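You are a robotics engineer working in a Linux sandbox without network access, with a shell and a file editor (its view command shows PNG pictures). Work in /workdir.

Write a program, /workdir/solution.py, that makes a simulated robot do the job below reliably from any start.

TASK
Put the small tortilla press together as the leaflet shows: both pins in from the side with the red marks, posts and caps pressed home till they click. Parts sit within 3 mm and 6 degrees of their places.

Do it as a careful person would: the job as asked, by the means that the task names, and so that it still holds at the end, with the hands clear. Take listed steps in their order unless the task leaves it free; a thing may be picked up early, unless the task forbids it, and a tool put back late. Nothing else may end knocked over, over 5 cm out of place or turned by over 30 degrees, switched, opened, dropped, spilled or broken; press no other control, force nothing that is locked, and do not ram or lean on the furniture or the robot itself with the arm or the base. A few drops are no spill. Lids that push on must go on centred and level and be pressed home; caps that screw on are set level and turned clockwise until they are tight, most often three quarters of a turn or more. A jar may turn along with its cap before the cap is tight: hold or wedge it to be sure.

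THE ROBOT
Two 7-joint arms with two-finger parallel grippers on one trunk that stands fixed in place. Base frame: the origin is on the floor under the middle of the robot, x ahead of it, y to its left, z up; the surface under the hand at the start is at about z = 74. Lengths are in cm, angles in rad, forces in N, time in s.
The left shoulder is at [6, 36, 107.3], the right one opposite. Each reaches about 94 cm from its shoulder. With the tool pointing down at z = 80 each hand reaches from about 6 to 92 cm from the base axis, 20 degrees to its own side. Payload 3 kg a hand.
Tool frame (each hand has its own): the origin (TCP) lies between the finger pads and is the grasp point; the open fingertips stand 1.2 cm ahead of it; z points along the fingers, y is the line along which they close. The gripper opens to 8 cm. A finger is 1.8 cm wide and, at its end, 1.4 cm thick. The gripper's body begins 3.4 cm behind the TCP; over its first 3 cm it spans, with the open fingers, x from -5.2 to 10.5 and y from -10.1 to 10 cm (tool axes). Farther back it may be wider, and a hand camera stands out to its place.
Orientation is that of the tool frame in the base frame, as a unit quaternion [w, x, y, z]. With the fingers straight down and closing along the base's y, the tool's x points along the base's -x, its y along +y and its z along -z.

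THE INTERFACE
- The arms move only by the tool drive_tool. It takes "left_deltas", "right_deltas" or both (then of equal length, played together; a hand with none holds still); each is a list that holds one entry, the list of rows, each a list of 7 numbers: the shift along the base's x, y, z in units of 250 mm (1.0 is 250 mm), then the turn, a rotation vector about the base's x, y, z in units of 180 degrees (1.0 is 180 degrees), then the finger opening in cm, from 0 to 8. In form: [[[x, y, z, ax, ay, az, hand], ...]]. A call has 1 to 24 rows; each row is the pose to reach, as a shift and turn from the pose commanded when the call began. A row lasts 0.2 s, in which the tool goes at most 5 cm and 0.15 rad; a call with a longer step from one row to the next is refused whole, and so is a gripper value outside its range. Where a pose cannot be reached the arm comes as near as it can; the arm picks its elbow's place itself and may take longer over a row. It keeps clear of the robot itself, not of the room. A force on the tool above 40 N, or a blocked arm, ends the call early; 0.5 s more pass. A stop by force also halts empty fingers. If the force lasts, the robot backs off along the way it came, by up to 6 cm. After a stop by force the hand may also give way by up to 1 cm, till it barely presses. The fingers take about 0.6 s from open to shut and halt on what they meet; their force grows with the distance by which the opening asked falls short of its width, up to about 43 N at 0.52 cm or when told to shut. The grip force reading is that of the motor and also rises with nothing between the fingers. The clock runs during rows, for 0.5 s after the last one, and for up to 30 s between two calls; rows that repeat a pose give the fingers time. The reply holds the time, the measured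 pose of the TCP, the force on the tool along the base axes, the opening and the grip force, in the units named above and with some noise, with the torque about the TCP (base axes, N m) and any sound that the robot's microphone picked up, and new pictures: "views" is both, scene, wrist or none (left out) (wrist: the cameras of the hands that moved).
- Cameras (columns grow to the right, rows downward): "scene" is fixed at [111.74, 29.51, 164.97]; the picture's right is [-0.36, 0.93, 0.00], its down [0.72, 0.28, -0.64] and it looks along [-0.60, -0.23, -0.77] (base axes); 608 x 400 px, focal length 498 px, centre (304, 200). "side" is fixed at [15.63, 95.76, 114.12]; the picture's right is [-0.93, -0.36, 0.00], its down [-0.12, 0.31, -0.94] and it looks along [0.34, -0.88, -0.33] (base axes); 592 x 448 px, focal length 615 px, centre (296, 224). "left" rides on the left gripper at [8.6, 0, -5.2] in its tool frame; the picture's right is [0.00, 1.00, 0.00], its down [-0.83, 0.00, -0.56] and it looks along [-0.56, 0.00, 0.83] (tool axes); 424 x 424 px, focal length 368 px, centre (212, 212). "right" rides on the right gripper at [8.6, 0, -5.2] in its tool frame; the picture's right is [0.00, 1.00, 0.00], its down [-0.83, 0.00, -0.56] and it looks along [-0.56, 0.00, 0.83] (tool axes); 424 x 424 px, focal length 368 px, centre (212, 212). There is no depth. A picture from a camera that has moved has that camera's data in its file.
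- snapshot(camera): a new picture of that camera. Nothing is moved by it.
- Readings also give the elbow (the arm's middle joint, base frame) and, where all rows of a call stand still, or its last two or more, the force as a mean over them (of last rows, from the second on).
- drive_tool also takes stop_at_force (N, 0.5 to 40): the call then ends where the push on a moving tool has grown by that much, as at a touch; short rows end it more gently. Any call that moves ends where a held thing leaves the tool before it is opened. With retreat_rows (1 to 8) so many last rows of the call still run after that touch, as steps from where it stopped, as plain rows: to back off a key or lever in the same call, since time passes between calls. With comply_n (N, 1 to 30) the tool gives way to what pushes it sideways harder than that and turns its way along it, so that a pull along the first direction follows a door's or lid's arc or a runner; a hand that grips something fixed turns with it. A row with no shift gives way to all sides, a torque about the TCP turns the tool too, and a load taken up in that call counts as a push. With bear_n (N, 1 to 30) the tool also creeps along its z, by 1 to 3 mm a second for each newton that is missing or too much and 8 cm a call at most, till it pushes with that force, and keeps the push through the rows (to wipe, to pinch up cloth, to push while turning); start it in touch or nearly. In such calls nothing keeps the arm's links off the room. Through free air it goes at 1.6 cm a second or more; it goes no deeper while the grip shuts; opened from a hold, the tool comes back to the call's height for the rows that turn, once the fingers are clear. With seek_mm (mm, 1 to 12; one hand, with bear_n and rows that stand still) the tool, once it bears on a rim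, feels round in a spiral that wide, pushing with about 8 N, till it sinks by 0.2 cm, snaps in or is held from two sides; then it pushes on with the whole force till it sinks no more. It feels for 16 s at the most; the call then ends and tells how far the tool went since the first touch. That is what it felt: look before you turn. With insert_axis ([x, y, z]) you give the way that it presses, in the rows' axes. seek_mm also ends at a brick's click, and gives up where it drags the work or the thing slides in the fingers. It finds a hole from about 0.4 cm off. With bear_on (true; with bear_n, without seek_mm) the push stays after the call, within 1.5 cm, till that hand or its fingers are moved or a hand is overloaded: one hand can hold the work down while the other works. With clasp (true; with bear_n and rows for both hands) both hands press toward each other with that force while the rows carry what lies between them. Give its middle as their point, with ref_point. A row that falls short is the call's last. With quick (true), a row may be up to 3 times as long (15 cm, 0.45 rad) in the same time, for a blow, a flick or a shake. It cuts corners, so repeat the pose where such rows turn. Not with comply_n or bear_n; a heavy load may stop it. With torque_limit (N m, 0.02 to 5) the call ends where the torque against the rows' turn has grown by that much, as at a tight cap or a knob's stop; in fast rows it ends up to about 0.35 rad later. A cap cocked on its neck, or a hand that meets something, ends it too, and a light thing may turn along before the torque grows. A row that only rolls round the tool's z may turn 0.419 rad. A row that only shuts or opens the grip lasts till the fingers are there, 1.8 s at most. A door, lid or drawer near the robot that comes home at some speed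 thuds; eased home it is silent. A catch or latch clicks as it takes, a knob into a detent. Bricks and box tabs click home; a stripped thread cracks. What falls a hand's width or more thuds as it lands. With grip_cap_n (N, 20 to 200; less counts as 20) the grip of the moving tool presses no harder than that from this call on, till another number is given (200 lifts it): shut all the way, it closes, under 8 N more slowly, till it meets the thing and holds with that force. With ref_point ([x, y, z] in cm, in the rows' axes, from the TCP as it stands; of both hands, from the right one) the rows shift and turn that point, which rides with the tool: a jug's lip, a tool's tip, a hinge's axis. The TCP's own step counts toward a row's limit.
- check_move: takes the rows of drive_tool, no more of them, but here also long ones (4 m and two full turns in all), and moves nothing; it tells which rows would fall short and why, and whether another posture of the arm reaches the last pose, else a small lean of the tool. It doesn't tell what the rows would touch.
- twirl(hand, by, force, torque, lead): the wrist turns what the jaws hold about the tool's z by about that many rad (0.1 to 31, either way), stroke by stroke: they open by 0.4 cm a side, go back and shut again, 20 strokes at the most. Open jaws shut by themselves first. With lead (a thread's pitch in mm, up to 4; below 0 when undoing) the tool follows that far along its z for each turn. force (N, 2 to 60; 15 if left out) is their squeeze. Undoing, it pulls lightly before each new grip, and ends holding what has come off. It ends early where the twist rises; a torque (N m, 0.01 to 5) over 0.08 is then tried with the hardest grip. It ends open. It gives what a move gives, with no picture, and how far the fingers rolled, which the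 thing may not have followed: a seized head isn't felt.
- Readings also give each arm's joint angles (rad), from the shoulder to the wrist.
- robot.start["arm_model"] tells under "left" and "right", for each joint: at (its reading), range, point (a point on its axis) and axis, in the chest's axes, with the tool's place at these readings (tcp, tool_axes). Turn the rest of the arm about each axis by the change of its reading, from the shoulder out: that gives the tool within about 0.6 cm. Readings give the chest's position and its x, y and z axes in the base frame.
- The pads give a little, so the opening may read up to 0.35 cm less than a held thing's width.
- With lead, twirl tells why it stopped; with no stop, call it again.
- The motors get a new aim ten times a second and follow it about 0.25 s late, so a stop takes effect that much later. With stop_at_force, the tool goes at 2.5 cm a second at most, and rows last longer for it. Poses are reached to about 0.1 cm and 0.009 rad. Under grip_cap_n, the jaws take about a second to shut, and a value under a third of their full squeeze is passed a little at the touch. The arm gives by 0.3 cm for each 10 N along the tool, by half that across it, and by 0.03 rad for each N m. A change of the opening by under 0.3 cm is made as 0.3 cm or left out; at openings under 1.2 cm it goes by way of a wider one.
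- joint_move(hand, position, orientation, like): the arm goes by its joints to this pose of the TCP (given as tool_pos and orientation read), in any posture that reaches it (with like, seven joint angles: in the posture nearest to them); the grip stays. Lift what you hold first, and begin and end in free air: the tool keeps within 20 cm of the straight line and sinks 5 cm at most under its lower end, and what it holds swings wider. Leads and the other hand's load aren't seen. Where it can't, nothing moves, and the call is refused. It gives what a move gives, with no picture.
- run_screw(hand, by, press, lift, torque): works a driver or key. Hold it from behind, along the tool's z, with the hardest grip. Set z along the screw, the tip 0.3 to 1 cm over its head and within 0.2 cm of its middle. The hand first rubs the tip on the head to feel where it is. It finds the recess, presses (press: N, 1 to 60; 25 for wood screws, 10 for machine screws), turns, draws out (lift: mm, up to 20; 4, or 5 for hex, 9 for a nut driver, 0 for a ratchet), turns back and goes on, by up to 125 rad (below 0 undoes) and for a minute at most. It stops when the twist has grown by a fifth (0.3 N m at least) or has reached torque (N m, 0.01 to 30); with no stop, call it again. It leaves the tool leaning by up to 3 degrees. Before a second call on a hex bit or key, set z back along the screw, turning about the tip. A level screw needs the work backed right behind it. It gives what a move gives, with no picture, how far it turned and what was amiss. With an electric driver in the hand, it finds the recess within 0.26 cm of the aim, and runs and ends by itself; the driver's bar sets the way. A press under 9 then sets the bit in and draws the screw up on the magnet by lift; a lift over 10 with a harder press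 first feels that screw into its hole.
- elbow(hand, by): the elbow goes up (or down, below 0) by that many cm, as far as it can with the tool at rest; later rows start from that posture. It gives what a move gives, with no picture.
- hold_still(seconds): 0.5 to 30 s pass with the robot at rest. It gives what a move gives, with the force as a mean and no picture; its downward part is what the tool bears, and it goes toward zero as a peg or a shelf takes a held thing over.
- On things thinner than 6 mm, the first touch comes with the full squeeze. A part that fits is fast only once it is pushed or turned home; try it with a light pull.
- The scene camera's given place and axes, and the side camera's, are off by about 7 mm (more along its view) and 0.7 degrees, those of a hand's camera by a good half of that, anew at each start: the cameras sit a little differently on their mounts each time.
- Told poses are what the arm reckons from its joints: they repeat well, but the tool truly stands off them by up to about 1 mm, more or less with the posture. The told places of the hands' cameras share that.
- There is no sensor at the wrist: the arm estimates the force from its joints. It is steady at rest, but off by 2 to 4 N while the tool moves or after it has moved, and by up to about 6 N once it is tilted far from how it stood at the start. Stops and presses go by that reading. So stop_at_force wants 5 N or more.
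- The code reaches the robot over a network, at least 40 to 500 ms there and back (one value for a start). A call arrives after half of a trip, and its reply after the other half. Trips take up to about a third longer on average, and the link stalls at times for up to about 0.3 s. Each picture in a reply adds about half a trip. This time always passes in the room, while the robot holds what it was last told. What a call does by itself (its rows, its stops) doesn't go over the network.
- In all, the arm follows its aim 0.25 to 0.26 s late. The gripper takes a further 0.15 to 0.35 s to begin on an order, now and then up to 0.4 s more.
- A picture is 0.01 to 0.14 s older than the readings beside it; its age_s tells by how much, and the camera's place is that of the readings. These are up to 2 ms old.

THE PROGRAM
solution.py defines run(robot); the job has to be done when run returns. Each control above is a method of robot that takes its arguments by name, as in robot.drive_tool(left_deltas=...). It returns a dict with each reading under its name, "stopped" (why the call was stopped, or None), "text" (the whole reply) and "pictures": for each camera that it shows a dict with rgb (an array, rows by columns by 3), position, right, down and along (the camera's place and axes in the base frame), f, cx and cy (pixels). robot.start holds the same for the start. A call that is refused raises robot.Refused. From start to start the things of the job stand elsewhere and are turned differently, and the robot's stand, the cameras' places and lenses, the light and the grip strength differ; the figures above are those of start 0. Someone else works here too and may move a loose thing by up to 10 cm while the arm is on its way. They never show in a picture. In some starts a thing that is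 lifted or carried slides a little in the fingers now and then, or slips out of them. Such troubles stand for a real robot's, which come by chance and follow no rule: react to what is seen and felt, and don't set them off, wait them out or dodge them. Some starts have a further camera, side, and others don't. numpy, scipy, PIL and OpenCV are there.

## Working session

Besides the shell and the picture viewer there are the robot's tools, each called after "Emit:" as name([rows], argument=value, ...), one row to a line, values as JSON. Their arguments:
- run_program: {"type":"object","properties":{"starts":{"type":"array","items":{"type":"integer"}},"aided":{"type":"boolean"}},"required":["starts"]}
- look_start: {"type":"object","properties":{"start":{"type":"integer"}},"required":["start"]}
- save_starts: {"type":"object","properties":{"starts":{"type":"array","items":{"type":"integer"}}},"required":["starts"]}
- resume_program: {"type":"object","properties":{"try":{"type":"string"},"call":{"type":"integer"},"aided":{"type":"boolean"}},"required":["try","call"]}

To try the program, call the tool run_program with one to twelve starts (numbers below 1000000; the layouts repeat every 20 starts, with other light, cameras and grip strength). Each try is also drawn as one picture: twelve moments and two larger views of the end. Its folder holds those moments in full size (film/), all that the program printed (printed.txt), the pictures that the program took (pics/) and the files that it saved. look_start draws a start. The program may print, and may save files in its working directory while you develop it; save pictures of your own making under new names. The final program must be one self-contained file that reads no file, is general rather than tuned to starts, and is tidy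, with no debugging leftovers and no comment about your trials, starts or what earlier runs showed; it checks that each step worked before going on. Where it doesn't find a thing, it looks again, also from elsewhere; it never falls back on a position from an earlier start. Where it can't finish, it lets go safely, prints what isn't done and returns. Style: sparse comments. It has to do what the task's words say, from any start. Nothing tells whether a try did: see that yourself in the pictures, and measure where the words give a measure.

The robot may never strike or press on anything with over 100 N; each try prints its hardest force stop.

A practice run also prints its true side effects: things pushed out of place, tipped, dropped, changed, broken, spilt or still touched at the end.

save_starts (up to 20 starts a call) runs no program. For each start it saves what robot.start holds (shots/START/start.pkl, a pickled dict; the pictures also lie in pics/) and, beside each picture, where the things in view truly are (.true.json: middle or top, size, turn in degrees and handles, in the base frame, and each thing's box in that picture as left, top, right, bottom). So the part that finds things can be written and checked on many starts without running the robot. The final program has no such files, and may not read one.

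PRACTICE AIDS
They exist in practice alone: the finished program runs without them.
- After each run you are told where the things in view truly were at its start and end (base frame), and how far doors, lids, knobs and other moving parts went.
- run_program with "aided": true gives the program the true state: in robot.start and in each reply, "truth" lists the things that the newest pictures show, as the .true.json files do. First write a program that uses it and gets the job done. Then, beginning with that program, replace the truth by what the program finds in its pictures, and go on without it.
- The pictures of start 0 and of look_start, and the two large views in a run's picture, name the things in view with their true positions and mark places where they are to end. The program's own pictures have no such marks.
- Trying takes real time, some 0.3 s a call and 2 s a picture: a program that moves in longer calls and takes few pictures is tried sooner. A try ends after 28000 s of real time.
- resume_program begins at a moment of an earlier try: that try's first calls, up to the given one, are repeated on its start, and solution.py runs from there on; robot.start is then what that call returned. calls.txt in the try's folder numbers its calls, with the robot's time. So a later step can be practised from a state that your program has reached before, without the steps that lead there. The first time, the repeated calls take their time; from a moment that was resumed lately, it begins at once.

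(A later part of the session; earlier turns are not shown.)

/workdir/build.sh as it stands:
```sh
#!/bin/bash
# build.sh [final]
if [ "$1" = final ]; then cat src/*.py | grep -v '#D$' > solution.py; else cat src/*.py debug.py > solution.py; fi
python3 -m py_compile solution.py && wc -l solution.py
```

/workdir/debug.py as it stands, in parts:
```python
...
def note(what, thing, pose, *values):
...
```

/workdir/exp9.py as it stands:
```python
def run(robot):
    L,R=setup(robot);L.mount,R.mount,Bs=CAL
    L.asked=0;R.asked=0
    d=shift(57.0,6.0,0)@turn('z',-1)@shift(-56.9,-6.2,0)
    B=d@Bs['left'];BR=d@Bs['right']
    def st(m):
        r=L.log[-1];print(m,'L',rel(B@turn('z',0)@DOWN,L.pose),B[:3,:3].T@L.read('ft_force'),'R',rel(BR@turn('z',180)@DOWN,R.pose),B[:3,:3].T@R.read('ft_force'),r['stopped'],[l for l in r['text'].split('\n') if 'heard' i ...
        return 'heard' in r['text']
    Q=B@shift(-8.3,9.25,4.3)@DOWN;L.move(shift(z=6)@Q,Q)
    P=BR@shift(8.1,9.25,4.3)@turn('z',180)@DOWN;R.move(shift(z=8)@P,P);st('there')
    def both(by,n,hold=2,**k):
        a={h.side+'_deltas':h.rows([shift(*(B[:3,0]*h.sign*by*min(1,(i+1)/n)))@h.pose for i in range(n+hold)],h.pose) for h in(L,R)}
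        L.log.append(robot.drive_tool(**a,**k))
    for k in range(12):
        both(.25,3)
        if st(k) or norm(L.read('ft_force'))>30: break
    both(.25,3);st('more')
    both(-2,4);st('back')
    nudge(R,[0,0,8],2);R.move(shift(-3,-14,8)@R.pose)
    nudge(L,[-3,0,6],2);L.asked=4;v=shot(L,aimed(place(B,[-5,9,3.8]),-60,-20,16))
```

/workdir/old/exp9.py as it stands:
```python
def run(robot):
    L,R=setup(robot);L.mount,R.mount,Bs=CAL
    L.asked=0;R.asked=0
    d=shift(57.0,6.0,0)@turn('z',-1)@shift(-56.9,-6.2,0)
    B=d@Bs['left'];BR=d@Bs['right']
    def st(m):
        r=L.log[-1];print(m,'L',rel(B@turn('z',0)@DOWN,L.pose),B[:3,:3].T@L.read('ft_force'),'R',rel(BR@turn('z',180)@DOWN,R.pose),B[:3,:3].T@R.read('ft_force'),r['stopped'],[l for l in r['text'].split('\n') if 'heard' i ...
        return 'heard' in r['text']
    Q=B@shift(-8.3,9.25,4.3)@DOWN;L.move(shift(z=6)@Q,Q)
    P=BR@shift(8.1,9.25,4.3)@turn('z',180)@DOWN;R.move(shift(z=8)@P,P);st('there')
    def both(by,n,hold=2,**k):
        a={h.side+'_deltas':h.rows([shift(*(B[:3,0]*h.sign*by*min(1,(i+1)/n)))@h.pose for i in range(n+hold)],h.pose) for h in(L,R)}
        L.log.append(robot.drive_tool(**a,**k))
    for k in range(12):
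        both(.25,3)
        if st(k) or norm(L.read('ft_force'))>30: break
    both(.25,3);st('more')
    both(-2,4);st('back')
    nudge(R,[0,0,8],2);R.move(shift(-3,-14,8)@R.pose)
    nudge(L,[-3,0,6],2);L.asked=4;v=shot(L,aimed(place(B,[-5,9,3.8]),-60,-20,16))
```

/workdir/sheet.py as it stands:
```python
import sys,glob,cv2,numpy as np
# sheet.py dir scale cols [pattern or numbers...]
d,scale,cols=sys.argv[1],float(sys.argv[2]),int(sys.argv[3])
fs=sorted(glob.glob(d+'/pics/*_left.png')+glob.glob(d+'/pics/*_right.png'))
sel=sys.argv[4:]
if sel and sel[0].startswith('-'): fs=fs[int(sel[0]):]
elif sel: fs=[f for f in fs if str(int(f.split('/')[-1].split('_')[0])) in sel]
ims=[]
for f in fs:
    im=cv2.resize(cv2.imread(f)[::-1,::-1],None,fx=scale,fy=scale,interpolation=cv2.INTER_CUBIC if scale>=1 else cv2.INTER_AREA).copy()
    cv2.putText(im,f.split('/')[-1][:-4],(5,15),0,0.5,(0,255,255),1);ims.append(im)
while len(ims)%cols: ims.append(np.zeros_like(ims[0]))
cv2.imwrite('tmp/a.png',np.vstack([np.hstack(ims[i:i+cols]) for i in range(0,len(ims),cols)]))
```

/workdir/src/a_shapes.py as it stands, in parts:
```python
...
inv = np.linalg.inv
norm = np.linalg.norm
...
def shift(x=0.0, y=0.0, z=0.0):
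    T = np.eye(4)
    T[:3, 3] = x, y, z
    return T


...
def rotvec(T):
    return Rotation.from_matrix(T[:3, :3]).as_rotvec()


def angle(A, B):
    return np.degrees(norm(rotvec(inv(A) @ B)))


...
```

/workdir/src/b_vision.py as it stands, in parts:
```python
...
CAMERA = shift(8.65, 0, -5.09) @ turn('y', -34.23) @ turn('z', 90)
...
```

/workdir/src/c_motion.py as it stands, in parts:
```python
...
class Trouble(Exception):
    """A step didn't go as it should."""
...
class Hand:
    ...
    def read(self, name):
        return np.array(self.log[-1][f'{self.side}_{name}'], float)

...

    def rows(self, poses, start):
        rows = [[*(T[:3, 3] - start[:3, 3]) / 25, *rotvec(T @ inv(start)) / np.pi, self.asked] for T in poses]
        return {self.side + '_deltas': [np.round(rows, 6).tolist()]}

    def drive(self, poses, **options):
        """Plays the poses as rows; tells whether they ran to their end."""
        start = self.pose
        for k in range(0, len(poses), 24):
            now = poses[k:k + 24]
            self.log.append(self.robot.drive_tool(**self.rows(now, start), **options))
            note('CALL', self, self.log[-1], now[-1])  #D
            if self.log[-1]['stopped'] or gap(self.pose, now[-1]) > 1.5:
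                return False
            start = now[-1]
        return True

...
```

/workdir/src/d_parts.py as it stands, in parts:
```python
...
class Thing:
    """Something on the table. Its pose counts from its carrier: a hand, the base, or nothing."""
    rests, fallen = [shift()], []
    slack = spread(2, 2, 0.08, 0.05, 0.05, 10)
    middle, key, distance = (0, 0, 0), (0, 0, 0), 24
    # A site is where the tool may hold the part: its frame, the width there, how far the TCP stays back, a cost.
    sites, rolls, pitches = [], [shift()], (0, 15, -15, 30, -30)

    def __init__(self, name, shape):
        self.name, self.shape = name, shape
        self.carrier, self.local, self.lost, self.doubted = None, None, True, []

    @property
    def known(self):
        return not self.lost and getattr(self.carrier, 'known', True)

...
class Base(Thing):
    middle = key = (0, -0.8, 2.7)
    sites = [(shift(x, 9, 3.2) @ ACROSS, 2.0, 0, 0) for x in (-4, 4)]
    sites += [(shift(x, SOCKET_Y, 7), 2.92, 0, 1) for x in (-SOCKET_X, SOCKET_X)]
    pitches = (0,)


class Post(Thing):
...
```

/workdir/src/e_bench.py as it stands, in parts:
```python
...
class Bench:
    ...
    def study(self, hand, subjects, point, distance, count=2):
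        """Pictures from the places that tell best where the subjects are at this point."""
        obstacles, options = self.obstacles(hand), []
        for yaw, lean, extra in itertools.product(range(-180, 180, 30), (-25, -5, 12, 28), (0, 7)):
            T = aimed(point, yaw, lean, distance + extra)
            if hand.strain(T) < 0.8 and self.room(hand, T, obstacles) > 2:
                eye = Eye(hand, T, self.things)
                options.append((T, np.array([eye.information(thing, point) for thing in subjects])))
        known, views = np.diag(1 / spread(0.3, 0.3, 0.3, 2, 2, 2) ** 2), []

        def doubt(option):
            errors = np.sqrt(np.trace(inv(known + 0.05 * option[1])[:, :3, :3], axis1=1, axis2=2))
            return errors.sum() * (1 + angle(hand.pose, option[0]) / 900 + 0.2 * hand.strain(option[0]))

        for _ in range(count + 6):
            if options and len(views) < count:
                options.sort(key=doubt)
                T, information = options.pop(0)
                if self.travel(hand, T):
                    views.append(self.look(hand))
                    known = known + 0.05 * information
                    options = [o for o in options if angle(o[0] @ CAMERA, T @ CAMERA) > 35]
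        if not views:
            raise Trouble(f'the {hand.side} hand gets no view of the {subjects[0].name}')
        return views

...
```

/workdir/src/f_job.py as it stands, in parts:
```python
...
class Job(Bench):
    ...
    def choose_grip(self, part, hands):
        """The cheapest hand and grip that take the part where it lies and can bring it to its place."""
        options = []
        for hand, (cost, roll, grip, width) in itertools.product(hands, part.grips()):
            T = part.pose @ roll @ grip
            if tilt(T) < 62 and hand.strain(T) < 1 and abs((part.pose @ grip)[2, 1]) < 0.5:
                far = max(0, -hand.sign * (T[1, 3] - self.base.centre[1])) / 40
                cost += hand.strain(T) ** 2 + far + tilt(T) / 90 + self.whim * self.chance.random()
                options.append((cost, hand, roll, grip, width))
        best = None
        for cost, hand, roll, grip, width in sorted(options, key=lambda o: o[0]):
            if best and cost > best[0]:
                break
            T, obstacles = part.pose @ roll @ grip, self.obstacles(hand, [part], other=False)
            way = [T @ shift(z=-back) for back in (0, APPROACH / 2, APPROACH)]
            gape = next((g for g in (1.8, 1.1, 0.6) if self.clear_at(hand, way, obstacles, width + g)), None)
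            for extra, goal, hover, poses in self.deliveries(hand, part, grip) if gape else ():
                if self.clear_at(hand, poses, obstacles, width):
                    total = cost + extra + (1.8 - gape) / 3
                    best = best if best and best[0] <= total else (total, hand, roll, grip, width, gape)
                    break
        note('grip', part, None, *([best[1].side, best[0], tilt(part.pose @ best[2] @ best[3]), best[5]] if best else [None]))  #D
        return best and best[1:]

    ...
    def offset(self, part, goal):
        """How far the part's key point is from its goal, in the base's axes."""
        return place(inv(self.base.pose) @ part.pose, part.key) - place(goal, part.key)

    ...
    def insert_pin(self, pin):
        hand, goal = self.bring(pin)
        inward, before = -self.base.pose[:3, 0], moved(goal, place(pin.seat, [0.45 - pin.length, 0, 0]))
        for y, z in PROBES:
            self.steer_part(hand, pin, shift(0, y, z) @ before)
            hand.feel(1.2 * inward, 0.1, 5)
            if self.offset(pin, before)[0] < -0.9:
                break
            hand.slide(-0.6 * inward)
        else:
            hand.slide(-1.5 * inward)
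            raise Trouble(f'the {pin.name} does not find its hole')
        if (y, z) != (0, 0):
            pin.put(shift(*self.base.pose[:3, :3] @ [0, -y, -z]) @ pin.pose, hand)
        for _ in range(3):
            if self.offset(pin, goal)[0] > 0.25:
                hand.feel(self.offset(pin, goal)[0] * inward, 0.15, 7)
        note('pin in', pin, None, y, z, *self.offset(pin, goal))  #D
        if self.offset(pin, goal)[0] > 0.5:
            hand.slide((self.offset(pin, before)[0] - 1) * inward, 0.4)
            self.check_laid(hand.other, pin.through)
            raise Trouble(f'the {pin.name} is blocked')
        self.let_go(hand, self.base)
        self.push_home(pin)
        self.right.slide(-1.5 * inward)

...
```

```bash
cd /workdir && cat runs/015_start0/log.txt
```

```text
17s find board @[55.98  4.22 75.3 ] -1 0.36 0.12 0.11 0.11
17s find leaflet @[77.53  6.53 74.11] -3 0.68 0.37 0.36 0.34
17s find base @[56.54  6.47 78.04] -89 0.57 0.27 0.19 0.15
36s calibrate base @[56.84  6.16 77.97] -88 0.83 4 0.02 0.29 0.52
56s calibrate base @[56.87  6.18 78.03] -88 0.88 4 -0.50 0.32 0.21
56s find board @[56.35  3.92 75.27] -1 0.54 0.17 0.14 0.12
56s find leaflet @[77.62  6.44 74.23] -2 0.86 0.59 0.47 0.47
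56s find lid @[59.55 43.26 77.26] 111 0.72 0.49 0.33 0.32
56s find lever @[ 64.64 -28.27  77.06] 171 0.88 0.77 0.64 0.64
56s find first post @[45.59 18.03 80.31] -91 0.88 0.88 0.86 0.86
56s find second post @[45.16 -9.97 80.31] 88 0.86 0.86 0.19 0.19
56s find long pin @[ 57.89 -22.86  76.22] 90 0.54 0.44 0.43 0.43
56s find short pin @[ 50.92 -24.47  76.21] 91 0.59 0.46 0.43 0.41
56s find long pin's cap @[58.67 22.9  76.43] 89 0.70 0.68 0.66 0.65
56s find short pin's cap @[51.66 22.99 76.43] 88 0.68 0.65 0.58 0.57
56s grip first post  left 0.00 0.00 1.80
92s refit first post @[45.49 18.06 80.27] -91 0.78 0.71
92s grip first post  left 0.00 0.01 1.80
98s refit first post @[45.49 18.06 80.27] -91 0.79 0.78
119s refit base @[56.84  6.2  78.04] -89 0.32 0.33
119s held first post @[47.81  8.13 84.13] -89 0.81 1 [0.07 -0.04 -0.09 | 0.1 0.0 0.3]
124s post down first post  0.00 -0.03 0.10
128s press   True 21.80 2
132s grip second post  right 0.00 0.01 1.80
146s refit second post @[45.04 -9.96 80.38] 89 0.79 0.81
146s grip second post  right 0.00 0.02 1.80
152s refit second post @[45.07 -9.95 80.36] 90 0.66 0.78
172s refit base @[56.87  6.24 78.  ] -88 0.69 0.72
172s held second post @[47.97  4.02 84.13] 91 0.68 1 [-0.14 -0.02 -0.00 | 0.3 0.2 0.2]
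177s post down second post  -0.03 -0.00 0.12
182s press   True 18.60 2
186s grip lid  left 0.00 0.01 1.80
202s refit lid @[59.52 43.23 77.22] 111 0.62 0.66
202s grip lid  left 0.00 0.04 1.80
206s refit lid @[59.55 43.24 77.21] 111 0.60 0.64
   check left fall short: row 7, 8 (row 7: joint 1, 7 at its end (1 is at the shoulder); short by 2.2 cm and 1.902 rad; another posture of the arm reaches the last pose)
   check left fall short: row 8, 9 (row 8: joint 1, 7 at its end (1 is at the shoulder); short by 2.0 cm and 1.798 rad; another posture of the arm reaches the last pose)
   check left fall short: row 8, 9, 10 (row 8: joint 1, 7 at its end (1 is at the shoulder); short by 1.9 cm and 1.71 rad; another posture of the arm reaches the last pose)
   check left fall short: row 9, 10, 11 (row 9: joint 1, 7 at its end (1 is at the shoulder); short by 1.9 cm and 1.658 rad; another posture of the arm reaches the last pose)
>> Trying again: the left hand has no clear way.
   check left fall short: row 7, 8 (row 7: joint 1, 7 at its end (1 is at the shoulder); short by 2.2 cm and 1.902 rad; another posture of the arm reaches the last pose)
   check left fall short: row 7, 8 (row 7: joint 1, 7 at its end (1 is at the shoulder); short by 2.1 cm and 1.798 rad; another posture of the arm reaches the last pose)
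   check left fall short: row 8, 9, 10 (row 8: joint 1, 7 at its end (1 is at the shoulder); short by 1.9 cm and 1.71 rad; another posture of the arm reaches the last pose)
   check left fall short: row 8, 9, 10 (row 8: joint 1, 7 at its end (1 is at the shoulder); short by 2.0 cm and 1.658 rad; another posture of the arm reaches the last pose)
>> Trying again: the left hand has no clear way.
   check left fall short: row 7, 8 (row 7: joint 1, 7 at its end (1 is at the shoulder); short by 2.2 cm and 1.902 rad; another posture of the arm reaches the last pose)
   check left fall short: row 7, 8 (row 7: joint 1, 7 at its end (1 is at the shoulder); short by 2.1 cm and 1.798 rad; another posture of the arm reaches the last pose)
   check left fall short: row 8, 9, 10 (row 8: joint 1, 7 at its end (1 is at the shoulder); short by 1.9 cm and 1.71 rad; another posture of the arm reaches the last pose)
   check left fall short: row 8, 9, 10 (row 8: joint 1, 7 at its end (1 is at the shoulder); short by 2.0 cm and 1.658 rad; another posture of the arm reaches the last pose)
>> Trying again: the left hand has no clear way.
   check left fall short: row 7, 8 (row 7: joint 1, 7 at its end (1 is at the shoulder); short by 2.2 cm and 1.902 rad; another posture of the arm reaches the last pose)
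   check left fall short: row 7, 8 (row 7: joint 1, 7 at its end (1 is at the shoulder); short by 2.1 cm and 1.798 rad; another posture of the arm reaches the last pose)
   check left fall short: row 8, 9, 10 (row 8: joint 1, 7 at its end (1 is at the shoulder); short by 1.9 cm and 1.71 rad; another posture of the arm reaches the last pose)
   check left fall short: row 8, 9, 10 (row 8: joint 1, 7 at its end (1 is at the shoulder); short by 2.0 cm and 1.658 rad; another posture of the arm reaches the last pose)
>> Trying again: the left hand has no clear way.
   check left fall short: row 7, 8 (row 7: joint 1, 7 at its end (1 is at the shoulder); short by 2.2 cm and 1.902 rad; another posture of the arm reaches the last pose)
   check left fall short: row 7, 8 (row 7: joint 1, 7 at its end (1 is at the shoulder); short by 2.1 cm and 1.798 rad; another posture of the arm reaches the last pose)
   check left fall short: row 8, 9, 10 (row 8: joint 1, 7 at its end (1 is at the shoulder); short by 1.9 cm and 1.71 rad; another posture of the arm reaches the last pose)
   check left fall short: row 8, 9, 10 (row 8: joint 1, 7 at its end (1 is at the shoulder); short by 2.0 cm and 1.658 rad; another posture of the arm reaches the last pose)
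>> Trying again: the left hand has no clear way.
   check left fall short: row 7, 8 (row 7: joint 1, 7 at its end (1 is at the shoulder); short by 2.2 cm and 1.902 rad; another posture of the arm reaches the last pose)
   check left fall short: row 7, 8 (row 7: joint 1, 7 at its end (1 is at the shoulder); short by 2.1 cm and 1.798 rad; another posture of the arm reaches the last pose)
   check left fall short: row 8, 9, 10 (row 8: joint 1, 7 at its end (1 is at the shoulder); short by 1.9 cm and 1.71 rad; another posture of the arm reaches the last pose)
   check left fall short: row 8, 9, 10 (row 8: joint 1, 7 at its end (1 is at the shoulder); short by 2.0 cm and 1.658 rad; another posture of the arm reaches the last pose)
>> Trying again: the left hand has no clear way.
>> Stopped: the lid could not be put in its place.
>> Not done: lid, long pin, long pin's cap, lever, short pin, short pin's cap.
```

View /workdir/runs/015_start0/film.png

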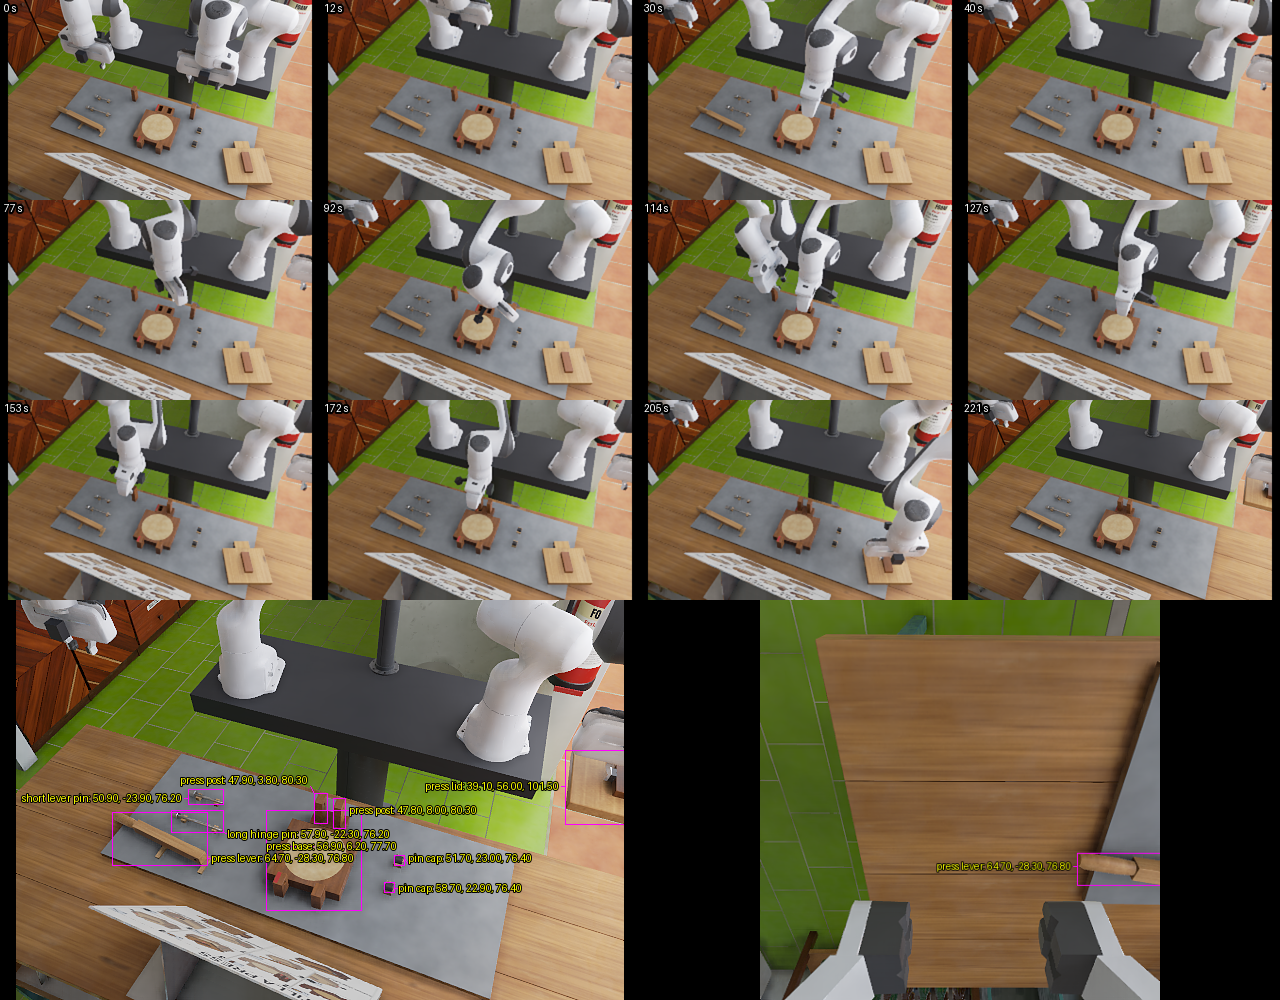

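```bash
cd /workdir && python3 - <<'EOF'
p='src/c_motion.py';s=open(p).read()
old=s[s.index("    def rows(self"):s.index("    def drive(self")]
new='''    def rows(self, poses, start):
        rows, last = [], np.zeros(3)
        for T in poses:
            by = rotvec(T @ inv(start)) / np.pi
            last = min((by, by - 2 * by / (norm(by) + 1e-12)), key=lambda v: norm(v - last))
            rows.append([*(T[:3, 3] - start[:3, 3]) / 25, *last, self.asked])
        return {self.side + '_deltas': [np.round(rows, 6).tolist()]}

'''
s=s.replace(old,new)
s=s.replace("""        for k in range(0, len(poses), 24):
            now = poses[k:k + 24]""","""        for k in range(0, len(poses), 22):
            now = poses[k:k + 22]""")
open(p,'w').write(s)
EOF
./build.sh; python3 sheet.py runs/015_start0 0.75 6 -15; grep -c . runs/015_start0/calls.txt; sed -n 95,125p runs/015_start0/calls.txt | cut -c1-150
```

```text
1429 solution.py
148
95 168.6 s drive_tool
96 168.7 s check_move
97 172.5 s drive_tool
98 173.6 s drive_tool
99 176.9 s drive_tool
100 178.5 s drive_tool
101 180.1 s drive_tool
102 181.7 s drive_tool
103 182.4 s drive_tool
104 184.2 s drive_tool
105 185.6 s drive_tool
106 185.7 s check_move
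107 190.1 s drive_tool
108 190.6 s check_move
109 193.8 s drive_tool
110 194.5 s drive_tool
111 194.7 s check_move
112 200.9 s drive_tool
113 201.6 s drive_tool
114 201.9 s check_move
115 205.0 s drive_tool
116 205.8 s drive_tool
117 207.1 s drive_tool
118 209.9 s drive_tool
119 211.4 s drive_tool
120 213.0 s drive_tool
121 213.2 s check_move
122 213.3 s check_move
123 213.4 s check_move
124 213.6 s check_move
125 213.6 s check_move
```

View /workdir/tmp/a.png

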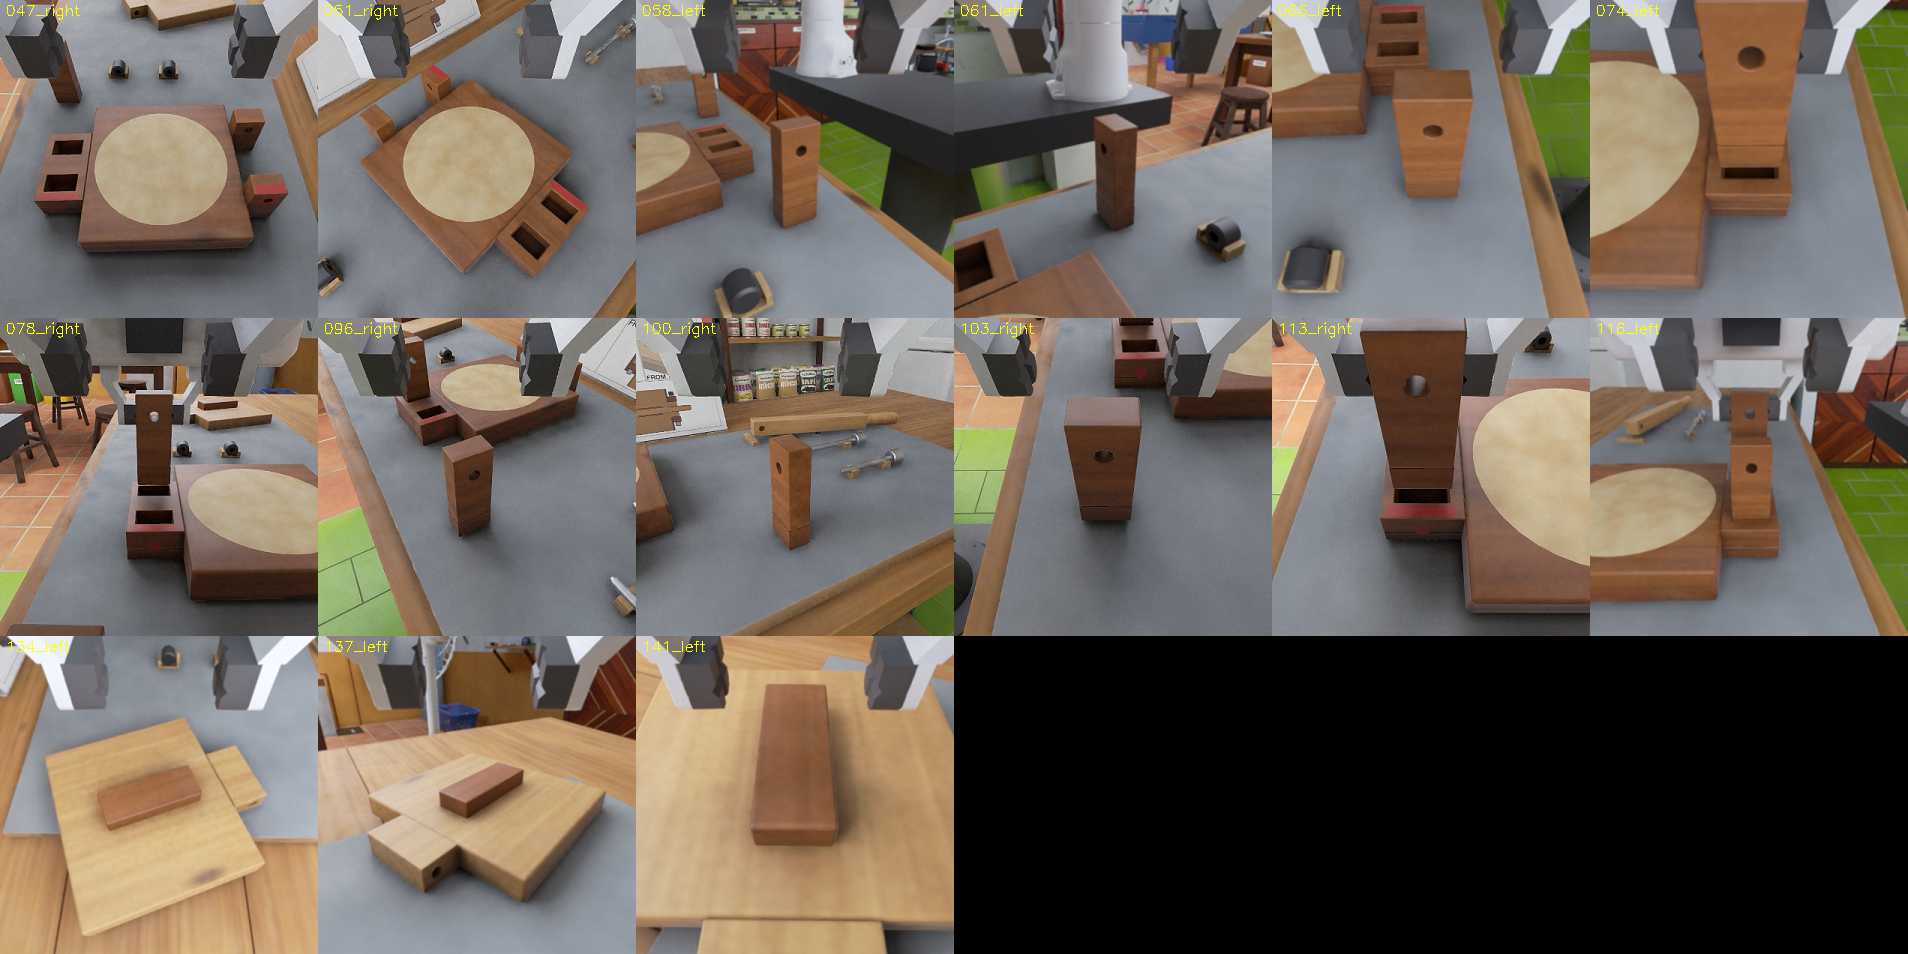

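Emit:
run_program(starts=[0])

```text
start 0: the program ran to its end; ended at 507 s after 294 calls; force stops 0; side effects: none; picture: runs/016_start0/film.png
truly, at the start (base frame, cm): press base middle [56.8, 6.2, 77.7], turned -88.0 degrees; press lid middle [59.5, 43.2, 76.9], turned 111.0 degrees; press lever middle [64.7, -28.3, 76.8], turned 171.0 degrees; long hinge pin middle [57.9, -22.3, 76.2], turned 179.0 degrees; short lever pin middle [50.9, -23.9, 76.2], turned 179.0 degrees; press post middle [45.5, 18.1, 79.2], turned -91.0 degrees; press post middle [45.1, -9.9, 79.2], turned -91.0 degrees; pin cap middle [58.7, 22.9, 76.4], turned -1.0 degrees; pin cap middle [51.7, 23.0, 76.4], turned -1.0 degrees; grey work board middle [56.3, 3.9, 75.1], turned -91.0 degrees; tortilla press leaflet middle [87.0, 6.0, 87.3], turned -92.0 degrees
truly, at the end (base frame, cm): press base middle [56.9, 6.2, 77.7], turned -88.0 degrees; press lid middle [59.1, 6.3, 79.7], turned -88.0 degrees; press lever middle [64.7, -28.3, 76.8], turned 171.0 degrees; long hinge pin middle [66.7, 6.3, 79.0], turned -178.0 degrees; short lever pin middle [50.9, -23.9, 76.2], turned 179.0 degrees; press post middle [47.8, 8.0, 80.3], turned -88.0 degrees; press post middle [47.9, 3.8, 80.3], turned -89.0 degrees; pin cap middle [58.7, 22.9, 76.4], turned -1.0 degrees; pin cap middle [51.7, 23.0, 76.4], turned -1.0 degrees
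Trying again: the fingers missed the long pin's cap.
Trying again: the fingers missed the long pin's cap.
Trying again: the fingers missed the long pin's cap.
Trying again: the fingers missed the long pin's cap.
Trying again: the fingers missed the long pin's cap.
Trying again: the fingers missed the long pin's cap.
Stopped: the long pin's cap could not be put in its place.
Not done: long pin's cap, lever, short pin, short pin's cap.
```

```bash
cd /workdir && sed -n '14,75p' runs/016_start0/log.txt | cut -c1-220
```

```text
58s find long pin's cap @[58.69 22.91 76.35] 89 0.69 0.68 0.65 0.65
58s find short pin's cap @[51.66 23.   76.38] 89 0.68 0.65 0.61 0.59
58s grip first post  left 0.00 0.00 1.80
91s refit first post @[45.48 18.04 80.26] 89 0.79 0.71
91s grip first post  left 0.00 0.01 1.80
97s refit first post @[45.48 18.04 80.25] 89 0.79 0.76
117s refit base @[56.83  6.21 78.02] -89 0.33 0.33
117s held first post @[47.83  8.12 84.11] 91 0.80 1 [0.13 0.03 -0.09 | 0.1 -0.3 0.3]
122s post down first post  0.02 0.01 0.10
127s press   True 15.90 2
131s grip second post  right 0.00 0.00 1.80
145s refit second post @[45.06 -9.94 80.33] 89 0.81 0.75
145s grip second post  right 0.00 0.01 1.80
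151s refit second post @[45.1  -9.95 80.26] 89 0.71 0.81
173s refit base @[56.83  6.24 77.99] -88 0.68 0.72
173s held second post @[47.85  4.03 84.07] 91 0.78 1 [-0.07 0.00 -0.03 | -0.2 0.2 0.1]
177s post down second post  -0.02 0.03 0.12
182s press   True 18.00 2
186s grip lid  left 0.00 0.01 1.80
202s refit lid @[59.51 43.22 77.24] 111 0.62 0.66
202s grip lid  left 0.00 0.03 1.80
205s refit lid @[59.53 43.23 77.22] 111 0.61 0.63
231s refit base @[56.82  6.22 77.96] -88 0.68 0.68
231s held lid @[59.03  6.26 83.04] -89 0.70 1 [-0.05 0.01 -0.06 | -0.4 0.3 -0.0]
237s laid lid  -0.01 0.02 0.04
248s refit base @[56.86  6.15 77.89] -88 0.71 0.80
248s refit lid @[59.04  6.27 79.99] -88 0.62 0.60
248s checked lid  -0.10 -0.02 0.04 0.44
248s grip long pin  right 0.30 0.57 1.80
263s refit long pin @[ 57.93 -22.88  76.23] 88 0.62 0.79
263s grip long pin  right 0.30 0.29 1.80
267s refit long pin @[ 57.88 -22.89  76.2 ] 89 0.64 0.51
292s refit base @[56.84  6.19 77.92] -88 0.67 0.65
292s held long pin @[67.14 -6.56 79.1 ] 91 0.50 27 [-0.20 -0.01 -0.03 | -0.0 -0.6 0.4]
315s pin in long pin  0.00 0.18 0.02 0.05 -0.01
327s home long pin  True -0.01 0
328s grip long pin's cap  left 1.22 0.12 1.80
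342s refit long pin's cap @[58.64 22.84 76.38] 94 0.49 0.50
342s bore long pin's cap  (1,-0.01) (-1,None) (1,-0.01) (-1,None)
342s grip long pin's cap  left 0.96 0.10 1.80
346s refit long pin's cap @[58.64 22.84 76.39] -87 0.56 0.57
356s cap touch long pin's cap  True -0.07 1.16
>> Trying again: the fingers missed the long pin's cap.
362s grip long pin's cap  left 1.14 0.13 1.80
369s refit long pin's cap @[58.68 22.87 76.37] -96 0.54 0.51
369s bore long pin's cap  (1,None) (-1,-0.01) (1,1.67) (-1,None)
369s grip long pin's cap  left 1.08 0.25 1.80
375s refit long pin's cap @[58.66 22.86 76.39] -96 0.53 0.60
384s cap touch long pin's cap  True -0.06 1.16
>> Trying again: the fingers missed the long pin's cap.
390s grip long pin's cap  left 1.54 0.47 1.80
397s refit long pin's cap @[58.7  22.89 76.38] -96 0.54 0.50
397s bore long pin's cap  (1,None) (-1,-0.01) (1,1.66) (-1,None)
397s grip long pin's cap  left 1.38 0.60 1.80
403s refit long pin's cap @[58.69 22.88 76.39] -96 0.53 0.58
413s cap touch long pin's cap  True -0.07 1.17
>> Trying again: the fingers missed the long pin's cap.
418s grip long pin's cap  left 1.84 0.80 1.80
426s refit long pin's cap @[58.7  22.86 76.36] -96 0.54 0.47
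426s bore long pin's cap  (1,None) (-1,-0.02) (1,1.63) (-1,None)
426s grip long pin's cap  left 1.07 0.90 1.80
432s refit long pin's cap @[58.71 22.85 76.36] -96 0.55 0.60
```

```bash
cd /workdir && grep -n "grip(\|hand=" exp8.py exp9.py exp7.py 2>/dev/null | head -20; ls runs/016_start0/pics | grep png | tr '\n' ' '; awk '$2>262 && $2<330' runs/016_start0/calls.txt | cut -c1-100 | tr '\n' ';'
```

```text
exp8.py:21:    L.grip(2.4);st('open');nudge(L,-L.pose[:3,2]*3);nudge(R,BR[:3,:3]@[1,0,0]);nudge(R,[0,0,8],2);R.move(shift(-3,-14,8)@R.pose)
exp7.py:14:    nudge(L,[0,0,0.05]);tell(L,'lifted');L.grip(0);tell(L,'grip');H=inv(L.pose)@C;H[1,3]=0;print('H',rel(DOWN,H))
000_left.png 000_right.png 000_scene.png 000_side.png 003_left.png 006_left.png 012_right.png 016_right.png 023_left.png 026_left.png 030_left.png 034_left.png 040_right.png 044_right.png 048_right.png 052_right.png 059_left.png 062_left.png 067_left.png 075_left.png 079_right.png 098_right.png 102_right.png 106_right.png 115_right.png 118_left.png 136_left.png 141_left.png 144_left.png 153_left.png 157_right.png 168_left.png 171_left.png 177_right.png 181_right.png 185_right.png 193_right.png 197_left.png 200_left.png 226_left.png 229_left.png 232_left.png 245_left.png 248_left.png 252_left.png 263_left.png 267_left.png 270_left.png 282_left.png 285_left.png 288_left.png 300_left.png 303_left.png 306_left.png 319_left.png 322_left.png 325_left.png 150 262.4 s drive_tool;151 263.1 s drive_tool;152 263.4 s check_move;153 266.4 s drive_tool;154 267.1 s drive_tool;155 268.2 s drive_tool;156 269.0 s drive_tool;157 271.7 s drive_tool;158 273.3 s drive_tool;159 274.9 s drive_tool;160 274.9 s check_move;161 277.7 s drive_tool;162 278.5 s drive_tool;163 278.7 s check_move;164 283.0 s drive_tool;165 284.5 s drive_tool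;166 284.6 s check_move;167 287.2 s drive_tool;168 288.0 s drive_tool;169 288.1 s check_move;170 292.3 s drive_tool;171 294.7 s drive_tool;172 295.5 s drive_tool;173 297.9 s drive_tool;174 298.6 s drive_tool;175 299.4 s drive_tool;176 302.4 s drive_tool;177 307.3 s drive_tool;178 312.3 s drive_tool;179 314.6 s drive_tool;180 315.9 s drive_tool;181 317.3 s drive_tool;182 317.4 s check_move;183 318.6 s drive_tool;184 323.5 s drive_tool;185 327.4 s drive_tool;186 328.5 s drive_tool;187 328.7 s check_move;
```

```bash
cd /workdir && cat exp7.py | cut -c1-260; python3 sheet.py runs/016_start0 1 4 153 157 168 171 193 197 200 232
```

```text
def run(robot):
    L,R=setup(robot);L.mount,R.mount,Bs=CAL
    nudge(L,[0,0,9],2)
    B=Bs['left'];C=shift(51.7,23.0,76.4)@turn('z',-91)
    def blocks(B): return [('lid',LID.cores,B@shift(0,-.1,2.8))]+[('post',POST.cores,B@shift(s*SOCKET_X,SOCKET_Y,SOCKET_FLOOR)) for s in(-1,1)]
    def look(h,*g):
        v=shot(h,*g);v.blockers+=blocks(B)+[body(L if h is R else R)];return v
    LEVEL=spread(2,2,.03,.05,.05,10)
    L.asked=2.6;G=shift(z=1.0)@DOWN@turn('z',0)
    vs=[look(L,aimed(C[:3,3],-30,-10,16)),look(L,shift(z=4)@C@G)]
    for v in vs: c,q=fit(CAP,C,[v],LEVEL);print('cap',q,rel(C,c))
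    C,q=fit(CAP,C,vs,spread(2,2,.3,.01,.3,10));print('cap',q,C[:3,3],heading(C[:3,0]))
    C[2,3]=76.4;L.move(shift(z=0.6)@C@G);nudge(L,[0,0,-1.2],0.06,stop_at_force=5);tell(L,'wall');print('TCP over axis',L.pose[2,3]-76.4)
    nudge(L,[0,0,0.05]);tell(L,'lifted');L.grip(0);tell(L,'grip');H=inv(L.pose)@C;H[1,3]=0;print('H',rel(DOWN,H))
    nudge(L,[0,0,8],1.5);v=look(L)
    H2,q=fit(CAP,H,[v],spread(.3,.05,.3,5,.01,1),carriers=[v.tool],pivot=moved(np.eye(4),H[:3,3]));print('own',q,rel(H,H2))
    goal=B@shift(-5.8,*HINGE[1:])
    v=look(L,goal@shift(-3.5,0,3)@inv(H))
    b,q=fit(BASE,B,[v],LEVEL);print('base',q,rel(B,b))
    for th in(0,15,25,33):
        T=goal@shift(-1.6)@turn('x',-th)@inv(H)
        L.move(shift(z=2)@T);nudge(L,T[:3,3]+[0,0,1.5]-L.pose[:3,3]);nudge(L,[0,0,-1.9],0.08,stop_at_force=5)
        print(th,'cap at',rel(B,L.pose@H),L.read('ft_force'),bool(L.log[-1]['stopped']));v=look(L)
        nudge(L,[0,0,2])
```

View /workdir/tmp/a.png

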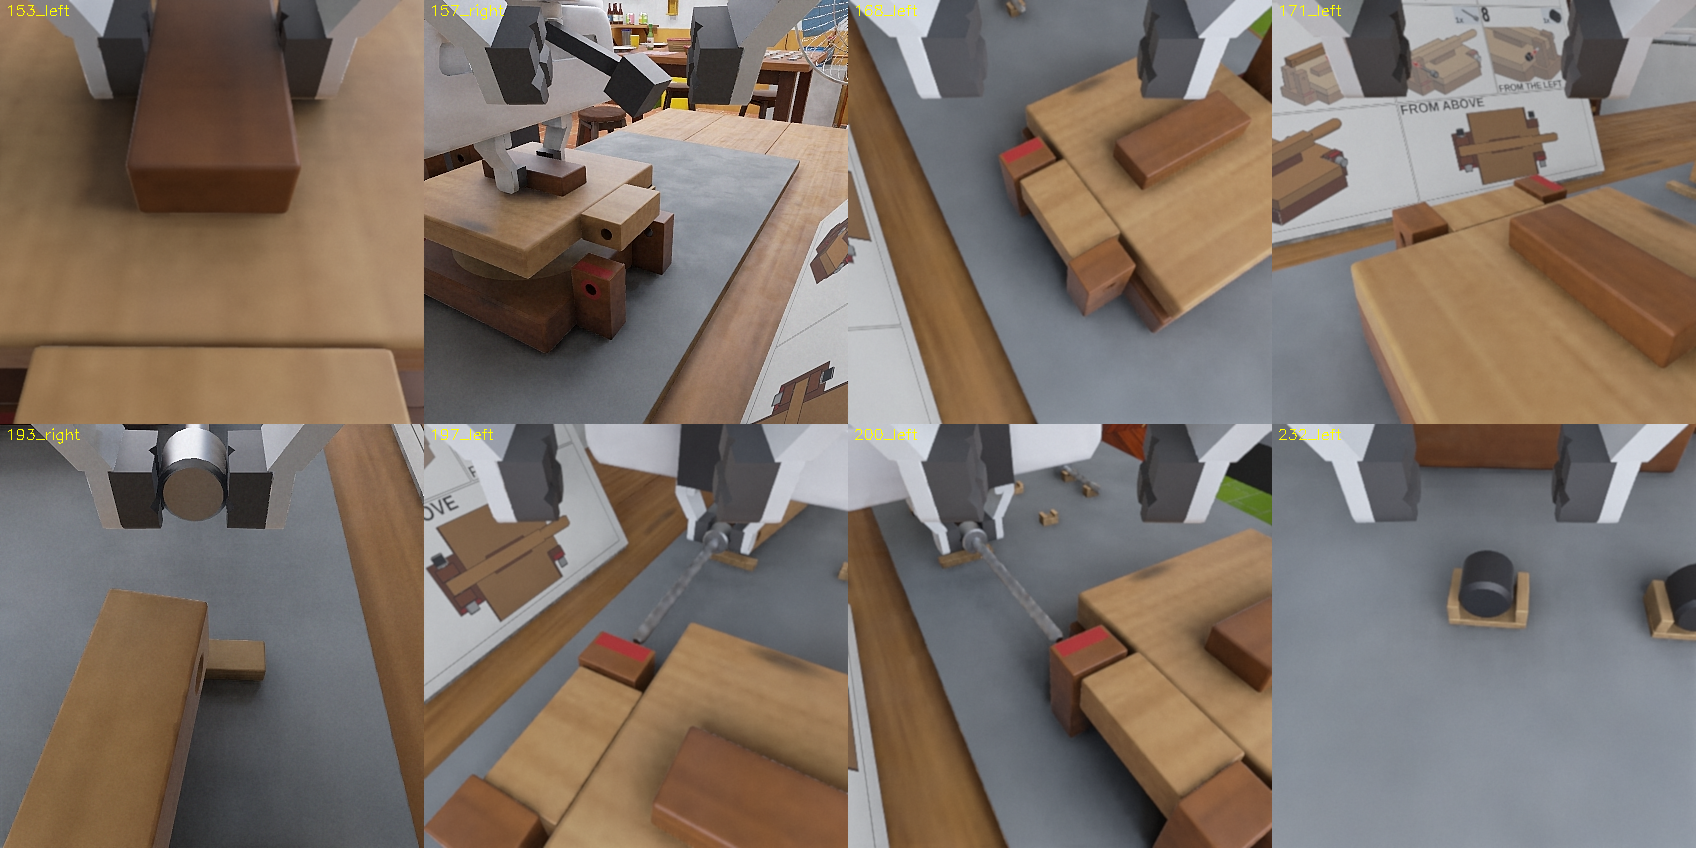

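```bash
cd /workdir && python3 - <<'EOF'
def sub(p,*pairs):
    s=open(p).read()
    for a,b in pairs:
        assert s.count(a)==1,(a,s.count(a))
        s=s.replace(a,b)
    open(p,'w').write(s)
sub('src/d_parts.py',
("    sites, rolls, pitches = [], [shift()], (0, 15, -15, 30, -30)\n","    sites, rolls, pitches, gapes = [], [shift()], (0, 15, -15, 30, -30), (1.8, 1.1, 0.6)\n"),
("""    pitches = (0,)

    def __init__(self, name, shape, pin):""","""    pitches, gapes = (0,), (0.8,)

    def __init__(self, name, shape, pin):"""))
sub('src/f_job.py',
("for g in (1.8, 1.1, 0.6) if","for g in part.gapes if"),
("            if self.offset(pin, before)[0] < -0.9:\n","            note('probe', pin, None, y, z, *self.offset(pin, before), *hand.read('ft_force'))  #D\n            if self.offset(pin, before)[0] < -0.9:\n"))
sub('src/e_bench.py',
("        if not views:\n            raise Trouble(f'the {hand.side} hand gets no view","        note('study', subjects[0], None, len(views), len(options), *np.sqrt(np.diag(inv(known)[0])[:3]) if views else ())  #D\n        if not views:\n            raise Trouble(f'the {hand.side} hand gets no view"),
("                    options = [o for o in options if angle(o[0] @ CAMERA, T @ CAMERA) > 35]\n","                    options = [o for o in options if angle(o[0] @ CAMERA, T @ CAMERA) > 35]\n                else:  #D\n                    note('no way', subjects[0], None, T)  #D\n"))
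EOF
cat > tmp/ed.py <<'EOF'
def sub(p,*pairs):
    s=open(p).read()
    for a,b in pairs:
        assert s.count(a)==1,(a,s.count(a))
        s=s.replace(a,b)
    open(p,'w').write(s)
def between(p,a,b,new):
    s=open(p).read()
    assert s.count(a)==1,(a,s.count(a))
    i=s.index(a);k=s.index(b,i+1) if b else len(s)
    open(p,'w').write(s[:i]+new+s[k:])
EOF
./build.sh
```

```text
1433 solution.py
```

Emit:
run_program(starts=[0])

```text
start 0: the program ran to its end; ended at 783 s after 508 calls; force stops 0; side effects: none; picture: runs/017_start0/film.png
truly, at the start (base frame, cm): press base middle [56.8, 6.2, 77.7], turned -88.0 degrees; press lid middle [59.5, 43.2, 76.9], turned 111.0 degrees; press lever middle [64.7, -28.3, 76.8], turned 171.0 degrees; long hinge pin middle [57.9, -22.3, 76.2], turned 179.0 degrees; short lever pin middle [50.9, -23.9, 76.2], turned 179.0 degrees; press post middle [45.5, 18.1, 79.2], turned -91.0 degrees; press post middle [45.1, -9.9, 79.2], turned -91.0 degrees; pin cap middle [58.7, 22.9, 76.4], turned -1.0 degrees; pin cap middle [51.7, 23.0, 76.4], turned -1.0 degrees; grey work board middle [56.3, 3.9, 75.1], turned -91.0 degrees; tortilla press leaflet middle [87.0, 6.0, 87.3], turned -92.0 degrees
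truly, at the end (base frame, cm): press base middle [56.9, 6.3, 77.7], turned -88.0 degrees; press lid middle [59.1, 6.4, 79.7], turned -88.0 degrees; press lever middle [59.7, 6.5, 82.6], turned -88.0 degrees; long hinge pin middle [66.7, 6.4, 79.0], turned -178.0 degrees; short lever pin middle [47.9, 5.9, 82.6], turned -178.0 degrees; press post middle [47.8, 8.2, 80.3], turned -88.0 degrees; press post middle [47.9, 4.0, 80.3], turned -88.0 degrees; pin cap middle [66.5, 12.6, 79.0], turned 2.0 degrees; pin cap middle [47.8, 10.1, 82.6], turned 2.0 degrees
Trying again: the lid did not go down into its place.
Trying again: the lid did not go down into its place.
Trying again: the lid did not go down into its place.
Trying again: the short pin's cap does not go onto its pin.
The press is together.
```

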